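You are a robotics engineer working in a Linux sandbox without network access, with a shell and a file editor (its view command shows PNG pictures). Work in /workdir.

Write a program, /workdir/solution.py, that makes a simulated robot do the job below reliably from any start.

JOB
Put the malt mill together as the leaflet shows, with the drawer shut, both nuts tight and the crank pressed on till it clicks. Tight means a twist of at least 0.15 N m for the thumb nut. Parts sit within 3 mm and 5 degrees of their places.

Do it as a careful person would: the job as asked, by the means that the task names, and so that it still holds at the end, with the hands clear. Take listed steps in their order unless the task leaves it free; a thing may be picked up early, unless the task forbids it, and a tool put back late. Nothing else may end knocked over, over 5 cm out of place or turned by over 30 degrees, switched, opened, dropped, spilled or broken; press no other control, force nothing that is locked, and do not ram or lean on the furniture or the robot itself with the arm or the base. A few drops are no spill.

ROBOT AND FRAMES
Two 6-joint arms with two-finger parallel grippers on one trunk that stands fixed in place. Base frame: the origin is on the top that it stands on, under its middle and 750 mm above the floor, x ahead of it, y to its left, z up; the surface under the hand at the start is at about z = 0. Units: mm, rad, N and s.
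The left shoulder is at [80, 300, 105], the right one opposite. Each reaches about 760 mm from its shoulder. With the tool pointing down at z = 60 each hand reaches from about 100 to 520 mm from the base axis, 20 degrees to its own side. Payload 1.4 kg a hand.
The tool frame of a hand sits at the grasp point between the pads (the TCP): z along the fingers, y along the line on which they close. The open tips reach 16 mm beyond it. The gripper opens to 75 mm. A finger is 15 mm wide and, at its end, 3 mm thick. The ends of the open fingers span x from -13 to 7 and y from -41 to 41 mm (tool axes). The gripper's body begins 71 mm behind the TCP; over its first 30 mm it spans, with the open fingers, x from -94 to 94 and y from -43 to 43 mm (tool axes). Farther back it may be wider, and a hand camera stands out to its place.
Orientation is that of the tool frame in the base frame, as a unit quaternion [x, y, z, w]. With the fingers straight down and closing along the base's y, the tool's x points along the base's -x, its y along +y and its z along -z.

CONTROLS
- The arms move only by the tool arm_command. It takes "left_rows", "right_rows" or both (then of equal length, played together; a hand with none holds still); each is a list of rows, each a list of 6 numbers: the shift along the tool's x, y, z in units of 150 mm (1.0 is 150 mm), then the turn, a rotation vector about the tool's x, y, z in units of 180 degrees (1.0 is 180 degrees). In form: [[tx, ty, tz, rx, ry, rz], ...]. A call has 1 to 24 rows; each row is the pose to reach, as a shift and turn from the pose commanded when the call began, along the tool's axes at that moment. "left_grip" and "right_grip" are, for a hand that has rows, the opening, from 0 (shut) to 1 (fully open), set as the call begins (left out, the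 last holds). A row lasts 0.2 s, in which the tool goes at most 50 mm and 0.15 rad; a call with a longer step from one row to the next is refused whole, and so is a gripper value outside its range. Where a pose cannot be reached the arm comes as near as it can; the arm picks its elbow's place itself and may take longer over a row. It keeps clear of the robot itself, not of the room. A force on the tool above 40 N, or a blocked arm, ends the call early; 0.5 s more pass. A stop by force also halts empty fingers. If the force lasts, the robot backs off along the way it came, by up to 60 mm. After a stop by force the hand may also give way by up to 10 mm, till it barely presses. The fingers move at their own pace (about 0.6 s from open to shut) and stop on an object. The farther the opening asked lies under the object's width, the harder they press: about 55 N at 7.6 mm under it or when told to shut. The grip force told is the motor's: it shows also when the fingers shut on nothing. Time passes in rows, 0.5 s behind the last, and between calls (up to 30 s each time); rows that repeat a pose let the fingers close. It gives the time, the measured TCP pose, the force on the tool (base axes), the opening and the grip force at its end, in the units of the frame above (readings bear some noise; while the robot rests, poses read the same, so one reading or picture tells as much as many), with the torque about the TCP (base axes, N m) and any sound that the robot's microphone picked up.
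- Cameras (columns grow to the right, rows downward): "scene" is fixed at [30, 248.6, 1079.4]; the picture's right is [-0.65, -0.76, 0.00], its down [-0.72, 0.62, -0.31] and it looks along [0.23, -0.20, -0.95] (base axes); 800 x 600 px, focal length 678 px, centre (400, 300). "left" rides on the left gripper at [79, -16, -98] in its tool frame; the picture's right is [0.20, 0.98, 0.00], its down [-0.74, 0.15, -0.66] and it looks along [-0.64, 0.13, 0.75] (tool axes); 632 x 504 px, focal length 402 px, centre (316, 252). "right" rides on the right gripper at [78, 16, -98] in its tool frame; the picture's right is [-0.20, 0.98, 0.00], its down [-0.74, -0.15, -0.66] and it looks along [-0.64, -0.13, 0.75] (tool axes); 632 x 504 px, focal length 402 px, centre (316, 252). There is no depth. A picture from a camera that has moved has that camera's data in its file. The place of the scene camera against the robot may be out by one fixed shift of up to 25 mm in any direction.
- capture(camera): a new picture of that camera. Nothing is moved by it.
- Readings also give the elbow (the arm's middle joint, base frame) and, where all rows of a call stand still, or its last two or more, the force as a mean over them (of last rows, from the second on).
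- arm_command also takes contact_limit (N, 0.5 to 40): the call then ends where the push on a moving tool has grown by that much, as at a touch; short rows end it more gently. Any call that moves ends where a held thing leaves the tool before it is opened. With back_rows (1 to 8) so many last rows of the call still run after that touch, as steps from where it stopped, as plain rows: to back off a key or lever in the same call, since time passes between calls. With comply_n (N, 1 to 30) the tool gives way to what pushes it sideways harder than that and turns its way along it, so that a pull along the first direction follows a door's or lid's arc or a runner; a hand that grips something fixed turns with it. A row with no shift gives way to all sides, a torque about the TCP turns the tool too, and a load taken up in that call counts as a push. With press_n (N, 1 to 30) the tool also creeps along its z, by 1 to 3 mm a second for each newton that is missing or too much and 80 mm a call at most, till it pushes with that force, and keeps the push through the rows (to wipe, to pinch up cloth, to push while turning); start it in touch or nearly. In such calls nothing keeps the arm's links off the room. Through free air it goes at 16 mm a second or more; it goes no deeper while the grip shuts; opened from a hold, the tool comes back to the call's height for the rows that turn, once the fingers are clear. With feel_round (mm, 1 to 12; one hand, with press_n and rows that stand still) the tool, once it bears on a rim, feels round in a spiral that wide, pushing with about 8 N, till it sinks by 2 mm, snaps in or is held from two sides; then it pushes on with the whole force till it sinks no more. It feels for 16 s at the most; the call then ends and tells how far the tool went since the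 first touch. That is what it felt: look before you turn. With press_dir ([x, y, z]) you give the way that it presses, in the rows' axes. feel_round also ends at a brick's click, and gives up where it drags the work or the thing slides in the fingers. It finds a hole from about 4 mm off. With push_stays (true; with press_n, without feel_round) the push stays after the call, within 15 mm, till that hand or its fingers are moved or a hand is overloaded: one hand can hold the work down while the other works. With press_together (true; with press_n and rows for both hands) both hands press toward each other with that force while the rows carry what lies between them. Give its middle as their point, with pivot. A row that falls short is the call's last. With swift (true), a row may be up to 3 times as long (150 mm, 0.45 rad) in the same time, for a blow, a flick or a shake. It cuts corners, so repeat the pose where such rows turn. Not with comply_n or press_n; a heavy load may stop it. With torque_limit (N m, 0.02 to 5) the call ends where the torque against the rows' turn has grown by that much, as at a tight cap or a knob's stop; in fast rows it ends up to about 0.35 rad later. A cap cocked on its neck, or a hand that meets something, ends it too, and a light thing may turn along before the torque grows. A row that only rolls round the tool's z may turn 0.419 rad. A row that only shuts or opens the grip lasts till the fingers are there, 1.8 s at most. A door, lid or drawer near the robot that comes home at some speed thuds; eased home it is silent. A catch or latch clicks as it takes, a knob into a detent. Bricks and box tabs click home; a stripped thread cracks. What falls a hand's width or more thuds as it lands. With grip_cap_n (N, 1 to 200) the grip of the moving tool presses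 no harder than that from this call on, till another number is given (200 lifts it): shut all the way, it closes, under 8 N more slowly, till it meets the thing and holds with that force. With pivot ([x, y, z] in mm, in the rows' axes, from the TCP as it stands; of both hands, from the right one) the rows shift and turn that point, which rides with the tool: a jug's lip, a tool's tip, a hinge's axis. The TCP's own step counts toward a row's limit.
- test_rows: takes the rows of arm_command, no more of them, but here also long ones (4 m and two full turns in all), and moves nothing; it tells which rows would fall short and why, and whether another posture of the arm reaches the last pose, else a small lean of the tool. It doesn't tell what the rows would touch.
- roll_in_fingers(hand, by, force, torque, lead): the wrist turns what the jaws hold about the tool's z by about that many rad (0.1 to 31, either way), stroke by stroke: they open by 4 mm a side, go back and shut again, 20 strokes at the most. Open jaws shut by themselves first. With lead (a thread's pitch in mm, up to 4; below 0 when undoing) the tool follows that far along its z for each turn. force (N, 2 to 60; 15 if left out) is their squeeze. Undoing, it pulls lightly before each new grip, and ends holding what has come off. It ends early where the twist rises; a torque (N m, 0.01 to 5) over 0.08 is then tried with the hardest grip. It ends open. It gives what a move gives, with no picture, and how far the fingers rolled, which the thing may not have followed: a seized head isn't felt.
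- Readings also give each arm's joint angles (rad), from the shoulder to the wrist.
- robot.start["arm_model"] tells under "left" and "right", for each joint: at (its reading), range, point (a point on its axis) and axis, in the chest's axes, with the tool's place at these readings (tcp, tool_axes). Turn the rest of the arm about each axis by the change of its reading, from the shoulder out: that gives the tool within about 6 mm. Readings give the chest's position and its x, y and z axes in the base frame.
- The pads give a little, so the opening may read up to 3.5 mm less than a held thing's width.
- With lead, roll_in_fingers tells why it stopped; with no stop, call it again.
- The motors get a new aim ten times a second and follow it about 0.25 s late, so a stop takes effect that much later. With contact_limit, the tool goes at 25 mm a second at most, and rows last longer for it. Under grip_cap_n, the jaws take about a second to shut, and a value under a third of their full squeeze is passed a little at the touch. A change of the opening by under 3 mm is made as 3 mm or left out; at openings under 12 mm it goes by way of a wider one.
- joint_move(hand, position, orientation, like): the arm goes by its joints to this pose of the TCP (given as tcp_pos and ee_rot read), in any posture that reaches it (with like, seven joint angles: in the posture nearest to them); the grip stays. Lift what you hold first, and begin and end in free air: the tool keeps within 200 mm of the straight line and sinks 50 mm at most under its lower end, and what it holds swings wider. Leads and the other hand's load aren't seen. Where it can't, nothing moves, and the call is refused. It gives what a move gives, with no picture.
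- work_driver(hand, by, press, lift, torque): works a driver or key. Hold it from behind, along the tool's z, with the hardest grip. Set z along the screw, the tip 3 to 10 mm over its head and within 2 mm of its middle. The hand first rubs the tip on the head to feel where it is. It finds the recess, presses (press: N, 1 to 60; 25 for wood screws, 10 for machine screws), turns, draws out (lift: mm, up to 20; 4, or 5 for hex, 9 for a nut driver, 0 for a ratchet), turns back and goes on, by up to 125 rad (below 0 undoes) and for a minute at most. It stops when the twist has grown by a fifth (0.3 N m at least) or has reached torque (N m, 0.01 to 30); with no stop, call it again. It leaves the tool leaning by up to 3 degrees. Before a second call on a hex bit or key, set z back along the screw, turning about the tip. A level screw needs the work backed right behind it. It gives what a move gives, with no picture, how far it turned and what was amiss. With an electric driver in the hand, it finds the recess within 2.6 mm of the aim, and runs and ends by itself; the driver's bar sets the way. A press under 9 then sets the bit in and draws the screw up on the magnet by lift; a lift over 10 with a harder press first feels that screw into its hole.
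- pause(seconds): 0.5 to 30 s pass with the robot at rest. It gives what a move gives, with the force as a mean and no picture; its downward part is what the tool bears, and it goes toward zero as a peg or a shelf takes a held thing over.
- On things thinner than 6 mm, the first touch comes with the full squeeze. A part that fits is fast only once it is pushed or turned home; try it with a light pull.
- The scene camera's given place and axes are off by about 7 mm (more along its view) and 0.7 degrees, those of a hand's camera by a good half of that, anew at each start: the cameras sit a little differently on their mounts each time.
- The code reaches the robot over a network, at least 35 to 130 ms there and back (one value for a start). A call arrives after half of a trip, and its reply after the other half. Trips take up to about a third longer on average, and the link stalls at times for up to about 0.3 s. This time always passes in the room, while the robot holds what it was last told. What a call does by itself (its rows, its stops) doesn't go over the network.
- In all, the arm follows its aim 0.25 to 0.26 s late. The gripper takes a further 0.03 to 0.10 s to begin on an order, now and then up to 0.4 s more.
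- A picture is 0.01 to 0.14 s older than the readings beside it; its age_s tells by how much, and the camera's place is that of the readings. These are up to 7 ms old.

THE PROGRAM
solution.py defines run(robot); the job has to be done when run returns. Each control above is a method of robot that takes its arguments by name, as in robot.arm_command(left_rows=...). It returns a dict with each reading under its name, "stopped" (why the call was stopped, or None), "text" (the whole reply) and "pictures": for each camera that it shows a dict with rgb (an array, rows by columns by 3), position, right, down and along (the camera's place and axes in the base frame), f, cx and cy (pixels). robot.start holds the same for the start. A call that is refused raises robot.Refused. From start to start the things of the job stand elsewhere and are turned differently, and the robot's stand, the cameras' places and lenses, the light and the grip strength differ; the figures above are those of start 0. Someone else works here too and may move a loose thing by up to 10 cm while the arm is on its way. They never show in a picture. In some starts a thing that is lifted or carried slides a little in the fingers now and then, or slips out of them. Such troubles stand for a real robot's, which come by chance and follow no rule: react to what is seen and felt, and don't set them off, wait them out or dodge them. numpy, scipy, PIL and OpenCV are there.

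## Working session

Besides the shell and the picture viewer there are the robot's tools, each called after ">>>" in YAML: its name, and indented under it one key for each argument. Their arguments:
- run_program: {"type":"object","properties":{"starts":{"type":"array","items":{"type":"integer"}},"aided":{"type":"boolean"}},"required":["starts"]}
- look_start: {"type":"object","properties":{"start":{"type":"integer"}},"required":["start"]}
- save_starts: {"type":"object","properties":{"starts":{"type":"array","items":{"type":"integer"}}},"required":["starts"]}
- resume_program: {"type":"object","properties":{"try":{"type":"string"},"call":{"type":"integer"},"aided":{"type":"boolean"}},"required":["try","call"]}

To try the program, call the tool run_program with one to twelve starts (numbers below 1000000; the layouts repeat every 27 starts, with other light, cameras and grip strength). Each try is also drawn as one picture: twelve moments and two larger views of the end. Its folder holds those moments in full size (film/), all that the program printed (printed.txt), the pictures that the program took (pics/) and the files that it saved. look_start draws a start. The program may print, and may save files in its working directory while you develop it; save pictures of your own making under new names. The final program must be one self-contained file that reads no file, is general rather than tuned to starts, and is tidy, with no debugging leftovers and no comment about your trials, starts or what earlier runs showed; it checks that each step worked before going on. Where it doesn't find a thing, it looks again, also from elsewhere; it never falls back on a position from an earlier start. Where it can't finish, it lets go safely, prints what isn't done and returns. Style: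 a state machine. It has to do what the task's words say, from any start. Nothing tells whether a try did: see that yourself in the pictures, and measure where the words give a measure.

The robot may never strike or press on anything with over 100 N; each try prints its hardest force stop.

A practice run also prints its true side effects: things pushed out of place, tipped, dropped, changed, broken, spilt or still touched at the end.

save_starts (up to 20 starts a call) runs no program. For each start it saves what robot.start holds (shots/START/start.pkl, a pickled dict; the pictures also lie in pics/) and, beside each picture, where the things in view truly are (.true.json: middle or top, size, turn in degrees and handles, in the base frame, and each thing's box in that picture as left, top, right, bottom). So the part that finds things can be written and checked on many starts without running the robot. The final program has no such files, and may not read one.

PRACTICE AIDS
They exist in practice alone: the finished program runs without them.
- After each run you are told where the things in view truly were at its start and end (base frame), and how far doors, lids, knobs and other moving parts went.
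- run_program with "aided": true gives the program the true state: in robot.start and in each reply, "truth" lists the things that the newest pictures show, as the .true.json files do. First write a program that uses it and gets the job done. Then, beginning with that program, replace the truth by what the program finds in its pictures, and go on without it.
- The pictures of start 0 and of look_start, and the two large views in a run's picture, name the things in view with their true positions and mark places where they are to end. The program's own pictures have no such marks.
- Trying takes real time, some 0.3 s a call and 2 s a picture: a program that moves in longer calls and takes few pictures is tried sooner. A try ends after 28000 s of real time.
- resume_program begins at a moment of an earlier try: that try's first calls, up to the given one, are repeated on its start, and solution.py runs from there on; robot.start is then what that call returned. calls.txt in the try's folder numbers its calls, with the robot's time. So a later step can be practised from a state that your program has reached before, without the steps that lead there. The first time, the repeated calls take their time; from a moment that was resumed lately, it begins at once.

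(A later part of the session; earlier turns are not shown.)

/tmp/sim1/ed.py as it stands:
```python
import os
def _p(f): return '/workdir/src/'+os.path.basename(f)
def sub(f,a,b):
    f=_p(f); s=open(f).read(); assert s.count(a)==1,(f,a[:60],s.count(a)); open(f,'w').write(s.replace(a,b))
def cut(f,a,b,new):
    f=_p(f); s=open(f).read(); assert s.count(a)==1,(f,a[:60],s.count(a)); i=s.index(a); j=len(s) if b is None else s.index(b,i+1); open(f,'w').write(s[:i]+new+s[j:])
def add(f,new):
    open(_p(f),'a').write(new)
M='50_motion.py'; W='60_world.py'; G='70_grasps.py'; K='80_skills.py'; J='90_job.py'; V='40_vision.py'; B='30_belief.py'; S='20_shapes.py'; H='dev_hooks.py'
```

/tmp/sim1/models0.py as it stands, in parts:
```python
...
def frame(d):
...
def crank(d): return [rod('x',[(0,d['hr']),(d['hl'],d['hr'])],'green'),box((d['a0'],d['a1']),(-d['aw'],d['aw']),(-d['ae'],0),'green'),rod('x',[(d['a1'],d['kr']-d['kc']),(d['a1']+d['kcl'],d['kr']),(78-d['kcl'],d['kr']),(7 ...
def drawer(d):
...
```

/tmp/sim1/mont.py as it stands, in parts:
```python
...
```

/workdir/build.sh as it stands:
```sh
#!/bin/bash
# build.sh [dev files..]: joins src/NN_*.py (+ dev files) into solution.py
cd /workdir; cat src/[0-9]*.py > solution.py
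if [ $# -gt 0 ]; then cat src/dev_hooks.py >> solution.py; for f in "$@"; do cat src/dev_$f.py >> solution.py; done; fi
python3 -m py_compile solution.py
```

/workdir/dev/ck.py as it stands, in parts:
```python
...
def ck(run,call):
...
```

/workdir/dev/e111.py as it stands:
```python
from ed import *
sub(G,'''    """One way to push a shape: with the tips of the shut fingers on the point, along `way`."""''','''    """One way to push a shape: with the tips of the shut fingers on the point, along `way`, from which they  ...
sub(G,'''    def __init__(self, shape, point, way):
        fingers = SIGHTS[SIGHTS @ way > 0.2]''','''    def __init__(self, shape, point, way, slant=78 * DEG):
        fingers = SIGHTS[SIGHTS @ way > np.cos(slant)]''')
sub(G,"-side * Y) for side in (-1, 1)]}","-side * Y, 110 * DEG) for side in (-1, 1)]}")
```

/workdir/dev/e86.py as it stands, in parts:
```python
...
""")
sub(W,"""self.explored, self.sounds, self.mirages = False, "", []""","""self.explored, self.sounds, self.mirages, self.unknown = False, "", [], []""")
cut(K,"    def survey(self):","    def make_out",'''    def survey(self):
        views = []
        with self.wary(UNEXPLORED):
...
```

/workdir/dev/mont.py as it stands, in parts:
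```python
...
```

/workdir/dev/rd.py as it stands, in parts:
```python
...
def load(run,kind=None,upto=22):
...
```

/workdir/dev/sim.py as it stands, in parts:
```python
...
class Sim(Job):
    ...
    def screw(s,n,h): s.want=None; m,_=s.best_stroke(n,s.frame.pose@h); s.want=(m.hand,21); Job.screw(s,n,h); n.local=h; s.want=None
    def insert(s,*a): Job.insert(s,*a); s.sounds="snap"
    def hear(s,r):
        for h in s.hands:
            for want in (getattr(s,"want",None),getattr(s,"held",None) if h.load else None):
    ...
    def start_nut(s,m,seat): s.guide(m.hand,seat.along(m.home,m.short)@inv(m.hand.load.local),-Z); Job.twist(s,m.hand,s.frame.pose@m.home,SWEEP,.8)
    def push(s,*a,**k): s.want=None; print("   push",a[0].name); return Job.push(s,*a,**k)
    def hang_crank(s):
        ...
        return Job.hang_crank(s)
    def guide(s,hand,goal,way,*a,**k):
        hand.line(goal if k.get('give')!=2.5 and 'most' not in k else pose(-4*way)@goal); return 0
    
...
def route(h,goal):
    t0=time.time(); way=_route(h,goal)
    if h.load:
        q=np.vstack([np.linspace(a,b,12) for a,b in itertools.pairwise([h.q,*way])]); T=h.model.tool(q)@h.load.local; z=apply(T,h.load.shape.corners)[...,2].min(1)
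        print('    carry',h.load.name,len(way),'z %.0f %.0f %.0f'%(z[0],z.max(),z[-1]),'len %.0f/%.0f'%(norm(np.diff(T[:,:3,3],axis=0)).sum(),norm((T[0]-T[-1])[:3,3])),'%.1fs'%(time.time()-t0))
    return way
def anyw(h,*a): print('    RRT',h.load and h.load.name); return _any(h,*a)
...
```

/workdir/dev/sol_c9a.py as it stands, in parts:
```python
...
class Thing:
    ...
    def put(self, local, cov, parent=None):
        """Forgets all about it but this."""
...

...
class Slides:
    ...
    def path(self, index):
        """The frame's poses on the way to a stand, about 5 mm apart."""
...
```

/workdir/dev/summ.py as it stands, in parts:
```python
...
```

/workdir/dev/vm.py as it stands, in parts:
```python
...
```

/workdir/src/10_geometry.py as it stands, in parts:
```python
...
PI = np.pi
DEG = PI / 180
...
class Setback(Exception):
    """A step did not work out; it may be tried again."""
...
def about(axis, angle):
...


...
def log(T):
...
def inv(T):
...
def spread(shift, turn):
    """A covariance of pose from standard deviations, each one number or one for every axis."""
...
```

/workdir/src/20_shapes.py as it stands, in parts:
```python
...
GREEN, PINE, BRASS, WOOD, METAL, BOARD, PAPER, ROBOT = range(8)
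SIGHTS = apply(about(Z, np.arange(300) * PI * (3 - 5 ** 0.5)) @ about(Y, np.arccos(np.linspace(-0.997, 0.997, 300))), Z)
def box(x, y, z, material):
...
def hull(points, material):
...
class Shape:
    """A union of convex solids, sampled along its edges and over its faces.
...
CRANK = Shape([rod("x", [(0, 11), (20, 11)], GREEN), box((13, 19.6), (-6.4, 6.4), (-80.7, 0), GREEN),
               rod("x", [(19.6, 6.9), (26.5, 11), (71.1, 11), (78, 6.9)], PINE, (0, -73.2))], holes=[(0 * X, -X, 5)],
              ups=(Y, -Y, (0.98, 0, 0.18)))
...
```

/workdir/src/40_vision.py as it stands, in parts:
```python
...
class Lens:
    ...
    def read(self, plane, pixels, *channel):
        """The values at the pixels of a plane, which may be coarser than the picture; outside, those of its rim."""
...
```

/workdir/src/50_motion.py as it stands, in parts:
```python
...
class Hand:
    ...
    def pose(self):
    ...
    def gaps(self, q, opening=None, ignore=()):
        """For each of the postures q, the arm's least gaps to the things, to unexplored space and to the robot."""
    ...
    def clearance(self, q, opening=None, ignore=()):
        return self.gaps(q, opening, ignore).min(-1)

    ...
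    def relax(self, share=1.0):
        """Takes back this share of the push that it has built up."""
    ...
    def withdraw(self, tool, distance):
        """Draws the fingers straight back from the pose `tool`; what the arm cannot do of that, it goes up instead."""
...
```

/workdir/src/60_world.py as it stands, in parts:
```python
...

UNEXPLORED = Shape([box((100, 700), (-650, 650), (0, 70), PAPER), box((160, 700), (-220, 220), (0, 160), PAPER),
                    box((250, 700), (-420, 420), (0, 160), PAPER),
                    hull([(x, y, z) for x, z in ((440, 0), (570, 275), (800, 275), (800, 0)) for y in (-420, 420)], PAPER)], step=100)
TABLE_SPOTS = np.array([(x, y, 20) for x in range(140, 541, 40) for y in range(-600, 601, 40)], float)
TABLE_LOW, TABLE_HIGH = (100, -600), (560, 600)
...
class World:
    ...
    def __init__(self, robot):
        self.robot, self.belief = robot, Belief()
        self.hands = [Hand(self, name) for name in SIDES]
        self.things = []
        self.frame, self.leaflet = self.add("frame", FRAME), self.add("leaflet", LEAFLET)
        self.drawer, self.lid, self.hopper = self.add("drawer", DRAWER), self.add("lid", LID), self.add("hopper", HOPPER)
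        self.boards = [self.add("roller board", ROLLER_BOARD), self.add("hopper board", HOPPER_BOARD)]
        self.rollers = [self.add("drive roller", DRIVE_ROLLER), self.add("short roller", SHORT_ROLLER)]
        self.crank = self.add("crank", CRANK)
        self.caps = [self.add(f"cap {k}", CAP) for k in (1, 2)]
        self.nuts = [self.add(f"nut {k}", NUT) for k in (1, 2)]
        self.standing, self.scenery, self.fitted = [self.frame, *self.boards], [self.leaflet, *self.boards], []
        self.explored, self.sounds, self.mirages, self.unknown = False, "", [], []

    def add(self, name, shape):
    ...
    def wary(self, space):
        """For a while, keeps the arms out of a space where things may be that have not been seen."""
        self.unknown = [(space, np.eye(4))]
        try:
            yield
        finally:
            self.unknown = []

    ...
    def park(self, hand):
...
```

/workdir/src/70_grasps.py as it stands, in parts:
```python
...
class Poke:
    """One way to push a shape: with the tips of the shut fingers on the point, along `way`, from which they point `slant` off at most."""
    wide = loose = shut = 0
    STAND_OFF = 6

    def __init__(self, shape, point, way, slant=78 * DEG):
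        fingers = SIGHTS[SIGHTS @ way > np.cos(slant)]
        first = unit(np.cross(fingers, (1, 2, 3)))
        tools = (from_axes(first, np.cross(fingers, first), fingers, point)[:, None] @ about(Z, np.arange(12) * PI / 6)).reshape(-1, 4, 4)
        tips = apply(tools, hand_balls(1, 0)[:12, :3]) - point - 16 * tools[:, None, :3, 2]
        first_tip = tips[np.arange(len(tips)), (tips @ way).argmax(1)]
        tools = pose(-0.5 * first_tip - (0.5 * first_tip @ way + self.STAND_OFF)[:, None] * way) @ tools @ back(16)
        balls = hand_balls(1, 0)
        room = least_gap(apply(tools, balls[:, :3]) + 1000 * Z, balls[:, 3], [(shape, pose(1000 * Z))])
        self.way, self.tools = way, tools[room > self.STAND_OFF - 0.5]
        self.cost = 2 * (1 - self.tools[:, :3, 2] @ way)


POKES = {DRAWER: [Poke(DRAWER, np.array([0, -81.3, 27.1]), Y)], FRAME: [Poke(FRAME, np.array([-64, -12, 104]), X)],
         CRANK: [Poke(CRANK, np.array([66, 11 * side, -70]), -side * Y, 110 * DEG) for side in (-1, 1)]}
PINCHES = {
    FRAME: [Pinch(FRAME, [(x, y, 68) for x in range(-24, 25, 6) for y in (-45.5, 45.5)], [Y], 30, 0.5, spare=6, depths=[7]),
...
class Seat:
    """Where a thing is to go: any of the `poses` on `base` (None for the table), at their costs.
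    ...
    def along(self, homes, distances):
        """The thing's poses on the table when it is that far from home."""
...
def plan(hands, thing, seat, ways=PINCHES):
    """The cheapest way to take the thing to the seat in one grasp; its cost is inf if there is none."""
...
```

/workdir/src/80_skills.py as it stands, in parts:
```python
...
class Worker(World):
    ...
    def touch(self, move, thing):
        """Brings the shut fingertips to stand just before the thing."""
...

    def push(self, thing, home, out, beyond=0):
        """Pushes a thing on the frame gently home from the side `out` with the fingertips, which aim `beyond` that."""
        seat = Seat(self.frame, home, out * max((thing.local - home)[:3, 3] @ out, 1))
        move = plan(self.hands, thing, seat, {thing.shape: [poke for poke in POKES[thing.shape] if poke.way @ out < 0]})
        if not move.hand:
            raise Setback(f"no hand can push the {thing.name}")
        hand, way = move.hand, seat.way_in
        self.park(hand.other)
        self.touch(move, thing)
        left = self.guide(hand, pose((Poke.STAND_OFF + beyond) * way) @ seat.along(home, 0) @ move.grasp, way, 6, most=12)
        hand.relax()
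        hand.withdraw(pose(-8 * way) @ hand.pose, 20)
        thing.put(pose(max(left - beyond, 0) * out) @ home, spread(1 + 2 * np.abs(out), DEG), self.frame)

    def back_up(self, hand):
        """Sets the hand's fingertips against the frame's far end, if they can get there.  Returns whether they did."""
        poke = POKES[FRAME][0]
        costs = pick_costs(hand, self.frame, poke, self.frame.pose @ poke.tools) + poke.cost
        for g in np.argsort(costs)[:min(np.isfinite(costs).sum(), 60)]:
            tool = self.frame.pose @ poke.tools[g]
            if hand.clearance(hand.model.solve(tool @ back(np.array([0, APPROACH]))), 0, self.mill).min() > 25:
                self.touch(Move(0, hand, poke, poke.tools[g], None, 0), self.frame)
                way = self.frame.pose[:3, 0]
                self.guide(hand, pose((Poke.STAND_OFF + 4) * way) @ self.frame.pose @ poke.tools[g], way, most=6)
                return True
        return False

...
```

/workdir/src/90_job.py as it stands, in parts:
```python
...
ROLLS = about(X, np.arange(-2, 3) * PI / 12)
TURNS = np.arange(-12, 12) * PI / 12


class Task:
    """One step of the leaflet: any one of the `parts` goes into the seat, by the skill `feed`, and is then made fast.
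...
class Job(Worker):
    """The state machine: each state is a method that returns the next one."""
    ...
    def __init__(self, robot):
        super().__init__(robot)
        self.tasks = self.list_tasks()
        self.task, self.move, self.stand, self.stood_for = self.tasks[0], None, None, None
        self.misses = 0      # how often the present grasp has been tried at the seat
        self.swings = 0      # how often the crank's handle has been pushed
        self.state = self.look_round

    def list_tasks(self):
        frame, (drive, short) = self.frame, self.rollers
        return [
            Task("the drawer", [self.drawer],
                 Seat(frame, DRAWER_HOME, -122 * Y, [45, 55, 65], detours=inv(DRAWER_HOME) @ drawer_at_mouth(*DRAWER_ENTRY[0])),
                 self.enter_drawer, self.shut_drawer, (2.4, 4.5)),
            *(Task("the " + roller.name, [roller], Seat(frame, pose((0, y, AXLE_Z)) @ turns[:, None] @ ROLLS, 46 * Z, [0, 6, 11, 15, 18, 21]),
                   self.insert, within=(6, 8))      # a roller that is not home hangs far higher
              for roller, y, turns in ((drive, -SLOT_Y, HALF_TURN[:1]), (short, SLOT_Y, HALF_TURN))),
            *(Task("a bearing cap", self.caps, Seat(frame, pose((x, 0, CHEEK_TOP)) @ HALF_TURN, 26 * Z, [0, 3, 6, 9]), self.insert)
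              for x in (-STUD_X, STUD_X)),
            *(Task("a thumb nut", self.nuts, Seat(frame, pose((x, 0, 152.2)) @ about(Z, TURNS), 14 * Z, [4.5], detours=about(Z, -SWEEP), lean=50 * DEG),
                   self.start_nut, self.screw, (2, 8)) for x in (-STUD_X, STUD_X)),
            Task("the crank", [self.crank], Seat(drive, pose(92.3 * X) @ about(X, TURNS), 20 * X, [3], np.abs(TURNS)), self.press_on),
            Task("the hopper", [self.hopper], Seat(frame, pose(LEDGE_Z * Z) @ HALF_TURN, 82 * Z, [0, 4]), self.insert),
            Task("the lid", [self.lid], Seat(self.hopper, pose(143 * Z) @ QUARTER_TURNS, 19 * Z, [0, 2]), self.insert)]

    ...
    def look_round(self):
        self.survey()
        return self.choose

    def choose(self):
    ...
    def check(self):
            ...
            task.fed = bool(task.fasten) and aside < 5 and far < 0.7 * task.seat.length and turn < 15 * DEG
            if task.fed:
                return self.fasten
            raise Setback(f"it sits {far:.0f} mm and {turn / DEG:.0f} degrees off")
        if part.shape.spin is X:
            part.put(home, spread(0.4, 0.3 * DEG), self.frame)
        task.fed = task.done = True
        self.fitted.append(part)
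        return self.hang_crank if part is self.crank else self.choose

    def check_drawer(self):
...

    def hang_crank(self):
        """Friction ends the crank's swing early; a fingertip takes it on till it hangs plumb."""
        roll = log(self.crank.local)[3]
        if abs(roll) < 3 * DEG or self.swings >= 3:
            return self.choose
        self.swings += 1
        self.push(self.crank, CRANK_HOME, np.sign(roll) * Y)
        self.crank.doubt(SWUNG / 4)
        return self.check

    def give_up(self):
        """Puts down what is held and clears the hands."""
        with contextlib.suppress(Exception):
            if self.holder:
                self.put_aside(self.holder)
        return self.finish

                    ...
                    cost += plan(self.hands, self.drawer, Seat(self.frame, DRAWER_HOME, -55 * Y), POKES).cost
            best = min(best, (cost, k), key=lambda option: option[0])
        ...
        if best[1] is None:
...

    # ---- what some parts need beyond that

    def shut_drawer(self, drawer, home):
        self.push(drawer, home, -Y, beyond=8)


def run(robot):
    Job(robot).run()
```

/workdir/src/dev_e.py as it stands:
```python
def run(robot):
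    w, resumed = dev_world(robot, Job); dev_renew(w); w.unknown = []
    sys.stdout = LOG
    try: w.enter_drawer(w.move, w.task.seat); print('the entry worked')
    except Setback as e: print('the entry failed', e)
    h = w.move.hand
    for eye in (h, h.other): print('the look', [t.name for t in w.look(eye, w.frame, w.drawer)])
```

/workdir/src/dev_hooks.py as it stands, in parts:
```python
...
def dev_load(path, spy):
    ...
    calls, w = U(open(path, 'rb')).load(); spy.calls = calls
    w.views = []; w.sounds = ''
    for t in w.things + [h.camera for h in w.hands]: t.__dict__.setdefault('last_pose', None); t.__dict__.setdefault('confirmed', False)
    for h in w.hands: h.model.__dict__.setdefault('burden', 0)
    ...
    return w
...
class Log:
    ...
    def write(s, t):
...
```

>>> resume_program:
  try: "055_start105"
  call: 109

```text
start 105: the program ran to its end; ended at 224 s after 8 calls; force stops 0; side effects: malt drawer is still touched; picture: runs/056_start105/film.png
truly, at the start (base frame, mm): malt mill frame middle [352.0, -83.0, 77.0], turned 172.0 degrees; short roller middle [265.0, -371.0, 30.0], turned -88.0 degrees; drive roller middle [289.0, -435.0, 30.0], turned -88.0 degrees; bearing cap middle [211.0, -505.0, 20.0], turned 123.0 degrees; bearing cap middle [361.0, -279.0, 24.0], turned 36.0 degrees; mill hopper middle [432.0, 96.0, 80.0], turned -83.0 degrees; hopper lid middle [473.0, 355.0, 32.0], turned -85.0 degrees; grist drawer middle [278.0, 174.0, 36.0], turned -86.0 degrees; thumb nut middle [344.0, -491.0, 16.0], turned 140.0 degrees; thumb nut middle [297.0, -298.0, 16.0], turned -88.0 degrees; mill crank middle [443.0, -442.0, 19.0], turned 2.0 degrees; hopper board middle [359.0, 209.0, 9.0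], turned -86.0 degrees; roller board middle [350.0, -376.0, 20.0], turned -88.0 degrees; malt mill leaflet middle [634.0, -86.0, 133.0], turned -91.0 degrees
truly, at the end (base frame, mm): malt mill frame middle [363.0, -101.0, 77.0], turned -98.0 degrees; short roller middle [265.0, -371.0, 30.0], turned -88.0 degrees; drive roller middle [289.0, -435.0, 30.0], turned -88.0 degrees; bearing cap middle [211.0, -505.0, 20.0], turned 123.0 degrees; bearing cap middle [361.0, -279.0, 24.0], turned 36.0 degrees; mill hopper middle [432.0, 96.0, 80.0], turned -83.0 degrees; hopper lid middle [473.0, 355.0, 32.0], turned -85.0 degrees; grist drawer middle [283.0, -89.0, 38.0], turned -98.0 degrees; mill crank middle [443.0, -442.0, 19.0], turned 2.0 degrees; roller board middle [350.0, -376.0, 20.0], turned -88.0 degrees; hopper board middle [359.0, 209.0, 9.0], turned -86.0 degrees; malt mill leaflet middle [634.0, -86.0, 133.0], turned -91.0 degrees
resumed /workdir/runs/055_start105/ck_109_208.50.pkl 0.6
the entry worked
the look
the look
```

```bash
cd /workdir; cat runs/056_start105/log.txt | cut -c1-150; ./build.sh 0; cd dev; export OMP_NUM_THREADS=1 OPENBLAS_NUM_THREADS=1; (timeout 560 python3 -u sim.py "[12,22,8]" > s1.txt 2>&1 &  timeout 560 python3 -u sim.py "[6,11,19]" > s2.txt 2>&1; wait); python3 summ.py s1.txt | cut -c1-260; python3 summ.py s2.txt | cut -c1-260
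```

```text
      left 21.9 [-1.5  0.   0.4 -0.9  0.3  0.6] F [-2. -1.  1.]
      left 12.4 [-1.1  0.   0.  -0.7 -0.   0.6] F [-2.  2.  0.]
      left 1.7 [-1.3  0.   0.  -0.7 -0.1  0.7] F [-2.  3. -0.]
the entry worked
    see 116 l frame q 0.44 a 97 slack 8.6 [ 0.   3.  -0.7 -0.1  0.  -0.1] 
the look ['frame', 'drawer']
the look ['frame', 'drawer']

12: @348,-56,-83d draL1.6/8 @278,-56,-32d driR1.1/17 shoR3.4/17 capR5.5/0[inf s5.0 pinf] capR1.6/15 capR10.1/0*[inf s53.8 p8.8] nutR1.6/23(r140) nutR6.3/0*[inf s5.2 pinf] nutR1.6/15(r135) craR2.8/22 hopR2.3/45 lidL1.5/38   129 s
22: @333,87,-92d draL1.9/38 @203,67,-12d driR1.0/8 shoL2.2/15 capR2.0/23 capR2.3/23 nutL2.1/23(l119) nutR13.1/38*[inf s11.4 pinf] nutR6.7/15*[inf s6.0 pinf] nutR1.7/14(l135) craR3.1/30 hopL2.0/52 lidL1.6/38   92 s
8: @366,-115,-87d draL1.5/15 @336,-115,-47d driR0.9/8 shoR3.1/0 capR1.9/15 capR1.8/15 nutR1.5/23(r140) nutR1.6/23(r135) craR2.9/30 hopR2.0/45 lidL2.0/45   37 s

6: @362,-89,-73d draR2.0/22 @312,-99,-43d driR1.0/8 shoR3.2/8 capR1.6/23 capR1.7/15 nutR1.6/22(r135) nutR1.6/15(r135) craR2.7/22 hopR1.9/45 lidL2.0/45   51 s
11: @337,97,-81d draL2.0/15 @207,47,-10d driR1.0/8 shoL2.2/15 capR2.0/23 capR2.1/23 nutL1.8/15(l115) nutR1.8/22(l140) craR3.1/30 hopL1.7/45 lidL1.5/38   43 s
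19: @401,-4,-92d draL3.0/22 @231,-14,-22d driR0.9/8 shoL2.8/31 capR1.8/15 capR7.5/0*[inf s53.5 p6.0] nutR2.0/30(l105) nutR12.5/22*[inf s10.9 pinf] nutR6.5/15*[inf s5.9 pinf] nutR1.5/22(r140) craR2.8/22 hopL2.1/52 lidL1.6/38   113 s
```

```bash
cd /workdir; python3 - <<'E'
import json,glob
import numpy as np
R=[]
for i in range(27):
    for f in glob.glob('shots/%d/pics/*scene*.true.json'%i):
        d=json.load(open(f)); d=d if isinstance(d,list) else d.get('things',d)
        for t in d:
            if 'leaflet' in t['name']: R.append((i,t['centre'],t['yaw'],t['size']))
for r in R: print(r)
E
grep -n "LEAFLET" -A4 src/20_shapes.py | head; grep "find leaflet" runs/05[45]_*/log.txt | cut -c1-120
```

```text
(0, [639.0, 73.0, 133.0], -94.0, [420.0, 193.0, 265.0])
(1, [631.0, -94.0, 133.0], -89.0, [420.0, 193.0, 265.0])
(2, [651.0, 25.0, 133.0], -90.0, [420.0, 193.0, 265.0])
(3, [630.0, 20.0, 133.0], -91.0, [420.0, 193.0, 265.0])
(4, [651.0, 11.0, 133.0], -88.0, [420.0, 193.0, 265.0])
(5, [635.0, 63.0, 133.0], -91.0, [420.0, 193.0, 265.0])
(6, [596.0, -141.0, 133.0], -91.0, [420.0, 193.0, 265.0])
(7, [574.0, -37.0, 133.0], -92.0, [420.0, 193.0, 265.0])
(8, [652.0, -153.0, 133.0], -90.0, [420.0, 193.0, 265.0])
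(9, [645.0, 15.0, 133.0], -93.0, [420.0, 193.0, 265.0])
(10, [589.0, -82.0, 133.0], -86.0, [420.0, 193.0, 265.0])
(11, [650.0, 156.0, 133.0], -92.0, [420.0, 193.0, 265.0])
(12, [587.0, -73.0, 133.0], -93.0, [420.0, 193.0, 265.0])
(13, [635.0, 163.0, 133.0], -90.0, [420.0, 193.0, 265.0])
(14, [637.0, 6.0, 133.0], -93.0, [420.0, 193.0, 265.0])
(15, [645.0, 149.0, 133.0], -87.0, [420.0, 193.0, 265.0])
(16, [649.0, 31.0, 133.0], -88.0, [420.0, 193.0, 265.0])
(17, [600.0, -104.0, 133.0], -89.0, [420.0, 193.0, 265.0])
(18, [646.0, -68.0, 133.0], -87.0, [420.0, 193.0, 265.0])
(19, [648.0, -13.0, 133.0], -89.0, [420.0, 193.0, 265.0])
(20, [588.0, 45.0, 133.0], -90.0, [420.0, 193.0, 265.0])
(21, [629.0, -45.0, 133.0], -93.0, [420.0, 193.0, 265.0])
(22, [658.0, 116.0, 133.0], -90.0, [420.0, 193.0, 265.0])
(23, [590.0, 91.0, 133.0], -87.0, [420.0, 193.0, 265.0])
(24, [634.0, -86.0, 133.0], -91.0, [420.0, 193.0, 265.0])
(25, [645.0, 92.0, 133.0], -88.0, [420.0, 193.0, 265.0])
(26, [623.0, 2.0, 133.0], -90.0, [420.0, 193.0, 265.0])
213:LEAFLET = Shape([hull([(x, y, z) for x in (-210, 210) for y, z in ((-96, 0), (38, 265), (96, 0))], PAPER)], step=6)
214-FIXTURES = Shape([rod("z", [(0, 55), (900, 55)], ROBOT)]
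215-                 + mirrored([rod("z", [(0, 45), (130, 45)], ROBOT, (60, 300)), box((20, 100), (195, 405), (0, 22), ROBOT)], Y),
216-                 step=50)
217-
runs/054_start102/log.txt:   find leaflet [0.46, 0.33, 0.26] [640. -47. 131.] [-0. -0.  1.] 610
runs/054_start90/log.txt:   find leaflet [0.18, 0.17, 0.17] [746. -51. 130.] [ 0. -0.  1.] 428
runs/054_start94/log.txt:   find leaflet [0.37, 0.19, 0.19] [650. 159. 129.] [-0. -0.  1.] 734
runs/054_start97/log.txt:   find leaflet [0.31, 0.3, 0.29] [640.  39. 139.] [-0. -0.  1.] 587
runs/054_start98/log.txt:   find leaflet [0.32, 0.26, 0.2] [810. 242. 126.] [ 0.  -0.1  1. ] 492
runs/055_start103/log.txt:   find leaflet [0.56, 0.39, 0.29] [660. 111. 132.] [-0.  -0.1  1. ] 568
runs/055_start105/log.txt:   find leaflet [0.36, 0.31, 0.27] [ 643. -153.  141.] [-0.  0.  1.] 563
runs/055_start106/log.txt:   find leaflet [0.4, 0.39, 0.36] [656.  97. 131.] [-0.  0.  1.] 614
runs/055_start107/log.txt:   find leaflet [0.31, 0.23, 0.21] [639.   3. 126.] [-0.  0.  1.] 746
runs/055_start93/log.txt:   find leaflet [0.24, 0.22, 0.18] [600. -78. 127.] [-0. -0.  1.] 841
```

```bash
cd /workdir; for r in runs/054_* runs/055_*; do echo $r $(grep -c "press " $r/log.txt) $(grep "  press " $r/log.txt | tail -1 | cut -c1-90) "|" $(awk '/CK feed the crank/{f=1} /CK fetch the hopper/{f=0} f' $r/log.txt | grep "check\|^the" | cut -c1-70 | tr '\n' ';'); done
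```

```text
runs/054_start102 9 press 18.1 8.7 [-11.2 4.7 -0.7] [ 15. -11. -5.] | check 1 1 [-0.7 -0.8 -0.2 5. 0. -0.4];
runs/054_start90 7 press 12.1 0.1 [-8.9 2.3 -0.7] [11. -6. -7.] | check 1 2 [-0.2 -0.3 -0.4 5.4 0.2 -0. ];
runs/054_start94 8 press 20.2 -0.2 [-9.7 2.6 0.5] [19. -6. -0.] | check 1 2 [-0.5 -0. -0.5 6.6 -0.4 -0.2];
runs/054_start97 7 press 17.4 9.4 [-9.7 4.5 -0.1] [16. -7. -3.] | check 1 1 [-0.7 0. -0.5 4.3 0.3 0.4];
runs/054_start98 6 press 9.2 6.3 [-5.2 6.9 -0.5] [ 2. -10. -5.] | check 1 1 [ 0.3 -0.2 0.2 5.7 -0.1 0.1];
runs/055_start103 8 press 17.2 10.5 [-10.1 4.9 -0. ] [16. -9. -6.] | check 1 1 [-0.1 -0.1 -0.6 5.7 -0.1 0.3]; check 1 1 [ 0.6 -0.6 -0. 5.3 0.2 -0.6]; check 1 1 [ 0.7 -0.7 0. 5.5 0.4 -0.8]; check 1 1 [ 0.7 -0.8 0.1 5.9 0.4 -1. ];
runs/055_start105 6 press 13.1 6.0 [-6.8 4.3 0. ] [ 8. -11. -6.] | check 1 1 [-0.3 -0.5 0.1 6.3 -0. 0.2];the crank: no hand can push the crank;
runs/055_start106 9 press 20.8 0.1 [-11.8 4.7 -0.4] [20. -9. -4.] | check 1 2 [-0.3 0. -0. -6.3 0.2 0.7]; check 2 2 [-0.3 -0.1 -0.5 -5.5 0.1 0.2]; check 1 1 [-0.3 -1. -0.2 -4. 0.2 0.7]; check 1 1 [-0.4 -1.2 -0.2 -4.7 0.2 0.6];
runs/055_start107 9 press 22.0 0.4 [-12.6 3.3 -0.2] [21. -6. 4.] | check 1 2 [-0.6 -0.4 -0.7 4.8 -0.2 -0.3]; check 2 2 [-0.4 0.6 0.1 4.6 -0.2 -0.5]; check 2 2 [-0. 0.6 0.2 4.7 0.1 -0.5]; check 1 1 [-0.1 1.1 0.1 4.6 0. 0.1];
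runs/055_start93 0 |
```

```bash
cd /workdir; awk '/CK feed the crank/{f=1} /CK fetch the hopper/{f=0} f' runs/055_start103/log.txt | tail -22 | cut -c1-170; ls runs/055_start103 | grep -v "^v\|^ck"; awk '/CK feed the crank/{f=1} /CK fetch the hopper/{f=0} f' runs/055_start107/log.txt | tail -14 | cut -c1-170; cat dev/t_hc.py
```

```text
      press 17.2 10.5 [-10.1   4.9  -0. ] [16. -9. -6.]
    see 767 r crank q 0.58 a 203 slack 9.6 [-0.1 -0.4 -0.2  5.7 -0.3  0.1] 
    see 768 l crank q 0.00 a 0 slack 1.4 [0. 0. 0. 0. 0. 0.] BAD
   check 1 1 [-0.1 -0.1 -0.6  5.7 -0.1  0.3]
    see 773 l frame q 0.32 a 26 slack 1.7 [-0.3 -0.  -0.   0.1 -0.  -0.1] 
      left 0.3 off [ 0.7 -0.1  0.2] 1.0 lag [-0.6 -1.1  1.2] F [ 1. -1. -0.]
    see 780 l crank q 0.57 a 178 slack 6.2 [ 0.7 -1.3  0.4  5.3  0.1 -0.8] 
    see 781 r frame q 0.00 a 0 slack 3.9 [0. 0. 0. 0. 0. 0.] BAD
    see 781 r crank q 0.00 a 0 slack 3.9 [0. 0. 0. 0. 0. 0.] BAD
   check 1 1 [ 0.6 -0.6 -0.   5.3  0.2 -0.6]
    see 785 l frame q 0.18 a 25 slack 1.6 [-0.1  0.1 -0.1  0.1 -0.  -0.1] BAD
      left 0.1 off [-0.5  0.1 -0.9] 0.6 lag [-0.2 -1.   2.6] F [-0.  0. -1.]
    see 793 l crank q 0.57 a 191 slack 6.2 [ 0.7 -1.2  0.4  5.5  0.3 -1. ] 
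    see 794 r frame q 0.00 a 0 slack 3.9 [ 0. -0. -0.  0.  0.  0.] BAD
    see 794 r crank q 0.00 a 0 slack 3.9 [0. 0. 0. 0. 0. 0.] BAD
   check 1 1 [ 0.7 -0.7  0.   5.5  0.4 -0.8]
    see 798 l frame q 0.18 a 26 slack 1.7 [-0.1  0.4 -0.3  0.1 -0.  -0.2] BAD
      left 0.2 off [ 0.6 -0.1  0.1] 0.7 lag [-1.9 -2.   1.2] F [-1.  0.  1.]
    see 806 l crank q 0.53 a 194 slack 6.2 [ 0.7 -1.4  0.5  5.9  0.3 -1.2] 
    see 807 r frame q 0.00 a 0 slack 3.9 [0. 0. 0. 0. 0. 0.] BAD
    see 807 r crank q 0.00 a 0 slack 3.9 [0. 0. 0. 0. 0. 0.] BAD
   check 1 1 [ 0.7 -0.8  0.1  5.9  0.4 -1. ]
calls.txt
film
film.png
log.txt
pics
printed.txt
solution.py
   check 2 2 [-0.4  0.6  0.1  4.6 -0.2 -0.5]
    see 760 l frame q 0.00 a 0 slack 2.1 [ 0.  0. -0.  0.  0.  0.] BAD
    see 762 l frame q 0.46 a 9 slack 1.8 [-1.  -0.5  0.3 -0.1 -0.  -0.1] BAD
    see 762 l crank q 0.19 a 210 slack 1.7 [-0.1 -1.   0.2 -0.   0.4 -0.2] BAD
      left -0.1 off [ 0.2 -0.  -0.9] 1.1 lag [ 0.  -0.4  3.1] F [ 0.  0. -0.]
    see 768 l crank q 0.64 a 204 slack 6.2 [ 0.1  2.9  0.9  4.  -0.1 -0.9] 
    see 769 r frame q 0.00 a 0 slack 3.3 [0. 0. 0. 0. 0. 0.] BAD
    see 769 r crank q 0.00 a 0 slack 3.4 [0. 0. 0. 0. 0. 0.] BAD
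   check 2 2 [-0.   0.6  0.2  4.7  0.1 -0.5]
      left -0.2 off [ 0.  -0.  -1.1] 1.0 lag [-0.8 -1.2  3.2] F [ 2. -1.  1.]
    see 783 l crank q 0.70 a 210 slack 6.1 [ 0.5  1.2  0.5  4.5 -0.   0.1] 
    see 784 r frame q 0.00 a 0 slack 3.3 [-0.  0.  0.  0.  0.  0.] BAD
    see 784 r crank q 0.00 a 0 slack 3.4 [ 0. -0.  0.  0.  0.  0.] BAD
   check 1 1 [-0.1  1.1  0.1  4.6  0.   0.1]
from cs import *
for run,c in (('054_start90',697),('054_start94',676),('054_start98',639),('054_start97',787),('054_start102',864)):
    w=ck(run,c)
    for out in (Y,-Y):
        t0=time.time(); m=plan(w.hands,w.crank,Seat(w.frame,CRANK_HOME,out),{CRANK:[p for p in POKES[CRANK] if p.way@out<0]})
        print(run,out,'%.1f'%m.cost,m.hand and (m.hand.name,S.lean(w.crank.pose@m.grasp),m.grasp[:3,2],m.grasp[:3,3]),'%.1f'%(time.time()-t0))
```

```bash
cd /workdir/dev; export OMP_NUM_THREADS=1 OPENBLAS_NUM_THREADS=1; cat > t_cr.py <<'E'
from cs import *
import re
for r in sorted(glob.glob('/workdir/runs/05[45]_*')):
    m=re.findall(r'CK feed the crank call (\d+)',open(r+'/log.txt').read())
    if not m: continue
    w=ck(os.path.basename(r),int(m[-1])); d=w.rollers[0]
    print(os.path.basename(r),'home roll %.0f'%np.degrees(log(w.move.home)[3]),'in frame %.0f'%np.degrees(log(inv(w.frame.pose)@w.crank.pose)[3]),w.move.hand.name,'grasp',inv(w.crank.local)[:3,3],inv(w.crank.local)[:3,2])
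E
python3 t_cr.py; python3 vm.py 055_start103 3 0.6 767 773 780 >/dev/null; grep -n "^CRANK" -A5 ../src/20_shapes.py
```

```text
054_start102 home roll 75 in frame 75 right grasp [ 17.    8.9 -17.9] [-0.  -0.9 -0.5]
054_start90 home roll 75 in frame 75 right grasp [ 16.9   7.8 -19.3] [-0.  -0.9 -0.5]
054_start94 home roll 75 in frame 75 right grasp [ 17.    7.8 -19.6] [-0.  -0.9 -0.5]
054_start97 home roll 75 in frame 75 right grasp [ 16.4   8.2 -18.4] [ 0.  -0.9 -0.5]
054_start98 home roll 75 in frame 75 right grasp [ 17.1   8.6 -20.1] [-0.  -0.9 -0.4]
055_start103 home roll 75 in frame 76 right grasp [ 16.5   8.8 -19.5] [ 0.  -0.9 -0.5]
055_start105 home roll 75 in frame 75 right grasp [ 16.4   8.  -18.1] [ 0.  -0.9 -0.5]
055_start106 home roll 105 in frame 106 right grasp [ 16.5   9.8 -21.3] [ 0.  -1.  -0.2]
055_start107 home roll 75 in frame 75 right grasp [ 16.6   8.8 -20.4] [-0.  -0.9 -0.5]
184:CRANK = Shape([rod("x", [(0, 11), (20, 11)], GREEN), box((13, 19.6), (-6.4, 6.4), (-80.7, 0), GREEN),
185-               rod("x", [(19.6, 6.9), (26.5, 11), (71.1, 11), (78, 6.9)], PINE, (0, -73.2))], holes=[(0 * X, -X, 5)],
186-              ups=(Y, -Y, (0.98, 0, 0.18)))
187-DRAWER = Shape([box((-70.1, 70.1), (-50.3, 54.3), (0, 4.1), PINE), box((-70.1, 70.1), (49.5, 54.3), (0, 51.1), PINE),
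188-                box((-74.5, 74.5), (-58.2, -50.3), (0, 54.3), PINE),
189-                rod("y", [(-72.1, 4.9), (-58.2, 4.9)], BRASS, (0, 27.1), 12), rod("y", [(-81.3, 9.8), (-72.1, 9.8)], BRASS, (0, 27.1))]
```

View /workdir/m0.png

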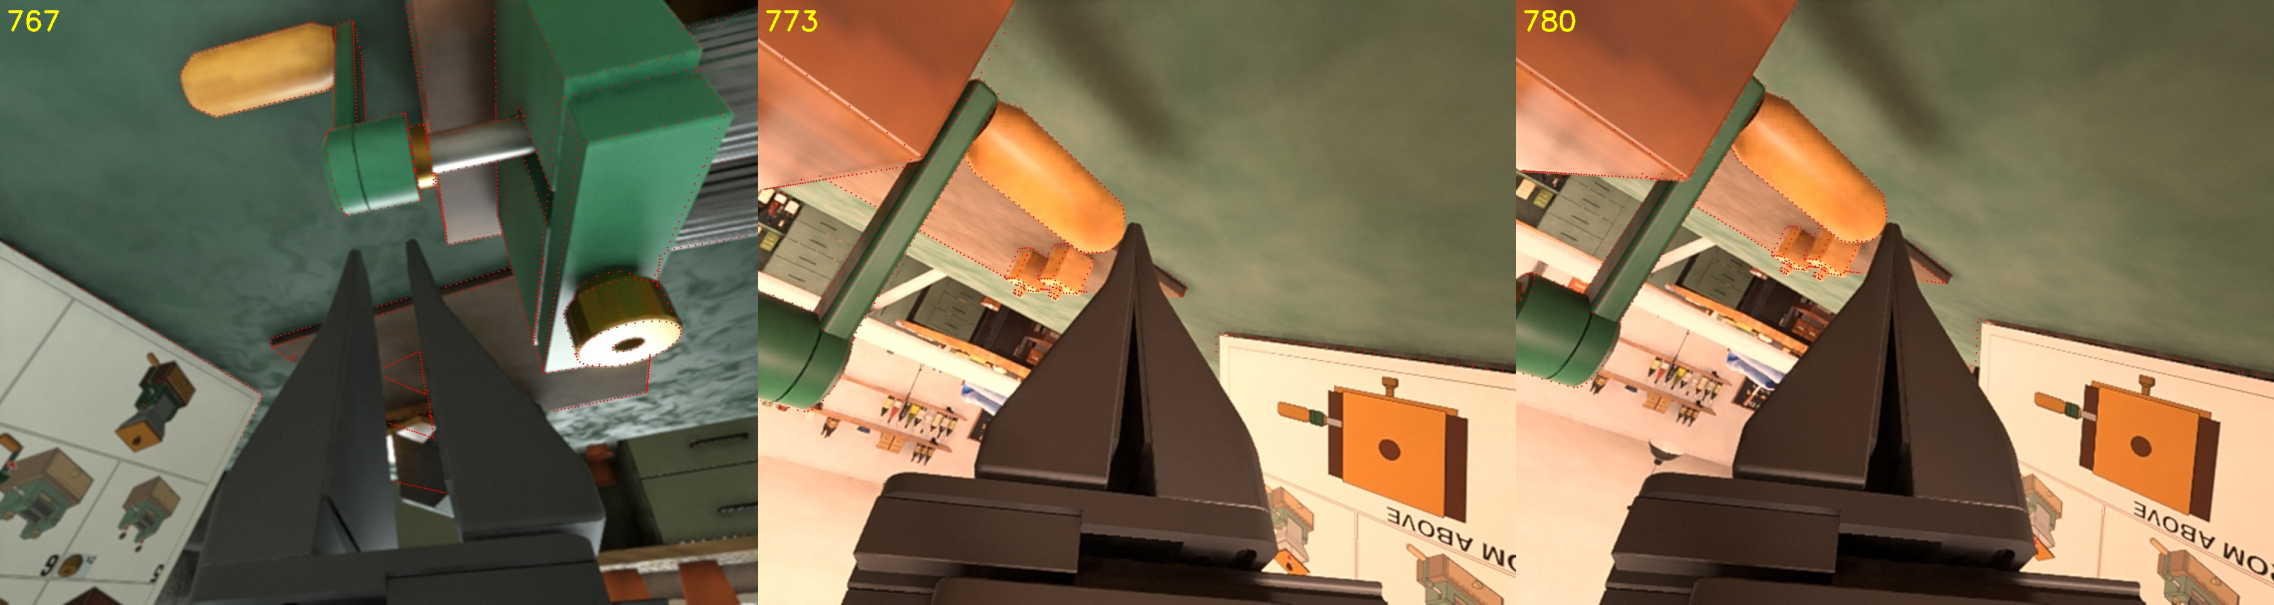

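```bash
cd /workdir/dev; cat > e116.py <<'E'
from ed import *
cut(J,"    def hang_crank(self):","    def give_up(self):","")
sub(J,"        return self.hang_crank if part is self.crank else self.choose\n","        return self.choose\n")
sub(J,"        self.swings = 0      # how often the crank's handle has been pushed\n","")
sub(J,"TURNS = np.arange(-12, 12) * PI / 12\n","""TURNS = np.arange(-12, 12) * PI / 12
CRANK_TURNS = np.arange(-24, 24) * PI / 24
CRANK_COSTS = np.abs(CRANK_TURNS) + np.resize([0, 2, 2], 48)      # set on at a sixteenth of a turn, or several, it comes to hang plumb
""")
sub(J,"pose(92.3 * X) @ about(X, TURNS), 20 * X, [3], np.abs(TURNS))","pose(92.3 * X) @ about(X, CRANK_TURNS), 20 * X, [3], CRANK_COSTS)")
sub(G,""",
         CRANK: [Poke(CRANK, np.array([66, 11 * side, -70]), -side * Y, 110 * DEG) for side in (-1, 1)]}""","}")
sub(G,'''on the point, along `way`, from which they point `slant` off at most."""''','''on the point, along `way`."""''')
sub(G,"way, slant=78 * DEG):\n        fingers = SIGHTS[SIGHTS @ way > np.cos(slant)]","way):\n        fingers = SIGHTS[SIGHTS @ way > 0.2]")
cut(K,"    def push(self, thing, home, out, beyond=0):","    def back_up(self",'''    def shut_drawer(self, drawer, home):
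        """Pushes the drawer gently home with the fingertips."""
        seat = Seat(self.frame, home, -Y * max((home - drawer.local)[1, 3], 1))
        move = plan(self.hands, drawer, seat, POKES)
        if not move.hand:
            raise Setback("no hand can push the drawer")
        hand, way = move.hand, seat.way_in
        self.park(hand.other)
        self.touch(move, drawer)
        left = self.guide(hand, pose((Poke.STAND_OFF + 8) * way) @ seat.along(home, 0) @ move.grasp, way, 6, most=12)
        hand.relax()
        hand.withdraw(pose(-8 * way) @ hand.pose, 20)
        drawer.put(pose(-max(left - 8, 0) * Y) @ home, spread((1, 3, 1), DEG), self.frame)

''')
cut(J,"    # ---- what some parts need beyond that","def run(robot):","\n")
# the leaflet's zone
sub(W,'''UNEXPLORED = Shape([box((100, 700), (-650, 650), (0, 70), PAPER), box((160, 700), (-220, 220), (0, 160), PAPER),
                    box((250, 700), (-420, 420), (0, 160), PAPER),
                    hull([(x, y, z) for x, z in ((440, 0), (570, 275), (800, 275), (800, 0)) for y in (-420, 420)], PAPER)], step=100)
''','''UNEXPLORED = Shape([box((100, 700), (-650, 650), (0, 70), PAPER), box((160, 700), (-220, 220), (0, 160), PAPER),
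                    box((250, 700), (-420, 420), (0, 160), PAPER)], step=100)
BACKGROUND = Shape([hull([(x, y, z) for x, z in ((470, 0), (600, 270), (800, 270), (800, 0)) for y in (-400, 400)], PAPER)], step=100)
''')
sub(W,'''        self.explored, self.sounds, self.mirages, self.unknown = False, "", [], []
''','''        self.explored, self.sounds, self.mirages = False, "", []
        self.unknown = [(BACKGROUND, np.eye(4))]      # the leaflet stands there, and is hard to place
''')
sub(W,'''        self.unknown = [(space, np.eye(4))]
        try:
            yield
        finally:
            self.unknown = []''','''        self.unknown.append((space, np.eye(4)))
        try:
            yield
        finally:
            self.unknown.pop()''')
sub(M,"return self.gaps(q, opening, ignore).min(-1)","return self.gaps(q, opening, ignore)[:, ::2].min(1)")
sub(H,"    w.views = []; w.sounds = ''\n","    w.views = []; w.sounds = ''; w.unknown = [(BACKGROUND, np.eye(4))]\n")
E
python3 e116.py; cd ..; tail -12 src/90_job.py; sed -i 's/; w.unknown = \[\]//' src/dev_e.py; ./build.sh 0; cd dev; python3 - <<'E'
s=open('sim.py').read()
a=s.index("    def push(s,*a"); b=s.index("    def guide(s,hand")
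s=s[:a]+'    def shut_drawer(s,*a): s.want=None; return Job.shut_drawer(s,*a)\n'+s[b:]
s=s.replace("    def insert(s,*a): Job.insert(s,*a)","    def insert(s,*a):\n        if s.task.part is s.crank: print('   crank roll %.1f'%np.degrees(log(a[0].home)[3]))\n        Job.insert(s,*a)")
open('sim.py','w').write(s)
s=open('ck.py').read().replace("    return w","    w.unknown=[(S.BACKGROUND,np.eye(4))]\n    return w"); open('ck.py','w').write(s)
E
export OMP_NUM_THREADS=1 OPENBLAS_NUM_THREADS=1; (timeout 560 python3 -u sim.py "[0,1,3,4,5,7,9,10,14]" > s1.txt 2>&1 &  timeout 560 python3 -u sim.py "[17,18,23,24,25,26,2,15]" > s2.txt 2>&1; wait); python3 summ.py s1.txt | cut -c1-260; python3 summ.py s2.txt | cut -c1-260; grep -h "crank roll" s1.txt s2.txt | sort | uniq -c; grep -c RRT s1.txt s2.txt
```

```text
                with self.drawer.supposed(self.task.seat.along(DRAWER_HOME, 55)):
                    cost += plan(self.hands, self.drawer, Seat(self.frame, DRAWER_HOME, -55 * Y), POKES).cost
            best = min(best, (cost, k), key=lambda option: option[0])
            far, turn = gap(slides.stands[np.isfinite(costs)], slides.stands[k])
            costs[np.nonzero(np.isfinite(costs))[0][(far < 45) & (turn < 15 * DEG)]] = np.inf
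        if best[1] is None:
            raise Setback("there is no room for it before the frame")
        return best[1]


def run(robot):
    Job(robot).run()

0: @224,65,1d draL1.5/8 @224,-15,-18d driR0.9/8 shoL2.8/31 capR1.9/15 capR1.8/15 nutR2.1/30(l100) nutR1.7/22(r135) craR2.8/30 hopL1.8/45 lidL1.4/38   45 s
1: @187,24,63d draL1.6/15 @217,-6,-17d driR0.9/8 shoL2.8/30 capR1.6/15 capR1.8/23 nutL2.1/23(l100) nutR1.6/15(r135) craR2.9/30 hopL1.9/45 lidL1.5/38   39 s
3: @332,92,-80d draL1.4/30 @212,52,-9d driR1.0/8 shoL2.1/15 capR1.9/23 capL2.4/23 nutL2.0/23(l115) nutR2.2/23(l140) craR3.1/15 hopL1.8/45 lidL1.7/38   39 s
4: @336,-21,-97d draL1.2/8 @226,-21,-16d driR1.0/17 shoL2.7/30 capR1.6/15 capR1.9/23 nutR2.3/30(l94) nutR1.8/23(r135) craR2.8/30 hopL1.9/45 lidL1.4/38   39 s
5: @349,87,-96d draL1.3/8 @209,47,-5d driR1.0/8 shoL2.2/15 capR1.7/15 capL3.0/15 nutL1.8/15(l115) nutR1.9/23(l140) craR3.2/22 hopL1.7/45 lidL1.3/38   45 s
7: @340,-68,-84d draL1.6/15 @280,-68,-34d driR1.1/17 shoR3.7/30 capR1.8/15 capR1.9/15 nutR1.6/15(r140) nutR1.6/15(r135) craR2.7/30 hopL1.6/45 lidL1.7/38   42 s
9: @171,-16,93dd !the drawer: the right arm finds no free wayd !the drawer: the right arm finds no free wayd !the drawer: the right arm finds no free wayd draL1.2/15 @220,-6,-16dd driR0.9/8 shoL2.7/30 capR1.7/15 capR2.1/23 nutL2.2/23(l100) nutR1.6/23(r135) cra
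10: @275,-33,-64d draR1.7/23 !the drawer: the right arm finds no free way !the drawer: the right arm finds no free way[inf s6.2 pinf] draR2.0/30 !the drawer: the right arm finds no free way @245,-43,-25d driR1.1/17 shoR3.4/17 capR1.8/15 capR1.7/15 nutR1.7/23(r
14: @150,13,73d draL1.5/15 @220,-17,-17d driR0.9/8 shoL2.8/31 capR1.6/15 capR1.8/23 nutR2.3/30(l94) nutR1.6/15(r140) craR2.8/30 hopL1.9/45 lidL1.6/38   44 s

17: @330,-134,-87d draR1.8/15 @330,-134,-46d driR0.9/8 shoR3.2/8 capR1.7/15 capR1.7/15 nutR1.5/15(r140) nutR1.5/15(r140) craR2.7/30 hopR1.8/45 lidL2.0/45   45 s
18: @197,-3,75d draL1.4/15 @217,-3,-14d driR0.9/8 shoL2.8/31 capR1.6/15 capR1.8/15 nutR2.3/30(l100) nutR1.6/23(r140) craR2.9/15 hopL1.8/45 lidL1.4/38   39 s
23: @337,91,-83d !the drawer: no way is found to take the drawer to its place !the drawer: no way is found to take the drawer to its place !the drawer: no way is found to take the drawer to its place !the drawer: no way is found to take the drawer to its place
24: @352,-103,-98d draL1.4/15 @302,-93,-38d driR0.9/8 shoR3.1/0 capR1.7/15 capR5.3/0[inf s4.9 pinf] capR1.5/15 nutR1.5/15(r140) nutR1.6/15(r140) craR2.8/30 hopR2.0/45 lidL2.0/45   53 s
25: @330,107,-66d draL1.3/0 @210,47,-7d driR1.0/8 shoL2.2/15 capR2.0/23 capR2.3/22 nutL1.9/23(l115) nutR1.8/23(l140) craR3.2/22 hopL1.7/45 lidL1.4/38   47 s
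26: @183,-13,82d draL1.9/8 @223,-13,-17d driR0.9/8 shoL2.8/31 capR1.7/15 capR1.8/15 nutL2.0/15(l100) nutR1.6/15(r140) craR2.9/30 hopL1.9/45 lidL1.4/38   42 s
2: @298,-21,-120d draL1.3/15 @218,-11,-19d driR0.9/8 shoL2.8/31 capR1.9/15 capR7.8/16*[inf s53.7 p6.2] nutR2.0/30(l100) nutR1.6/15(r135) craR2.8/30 hopL2.0/45 lidL1.4/38   61 s
15: @339,114,-89d draL1.4/0 @199,64,-9d driR1.0/8 shoL2.2/15 capR1.7/23 capR8.1/8*[inf s53.6 p5.9] nutL1.8/15(l119) nutR2.5/38(l135) craR3.2/22 hopL1.7/45 lidL1.6/38   66 s
     10    crank roll 67.5
      6    crank roll 90.0
s1.txt:15
s2.txt:4
```

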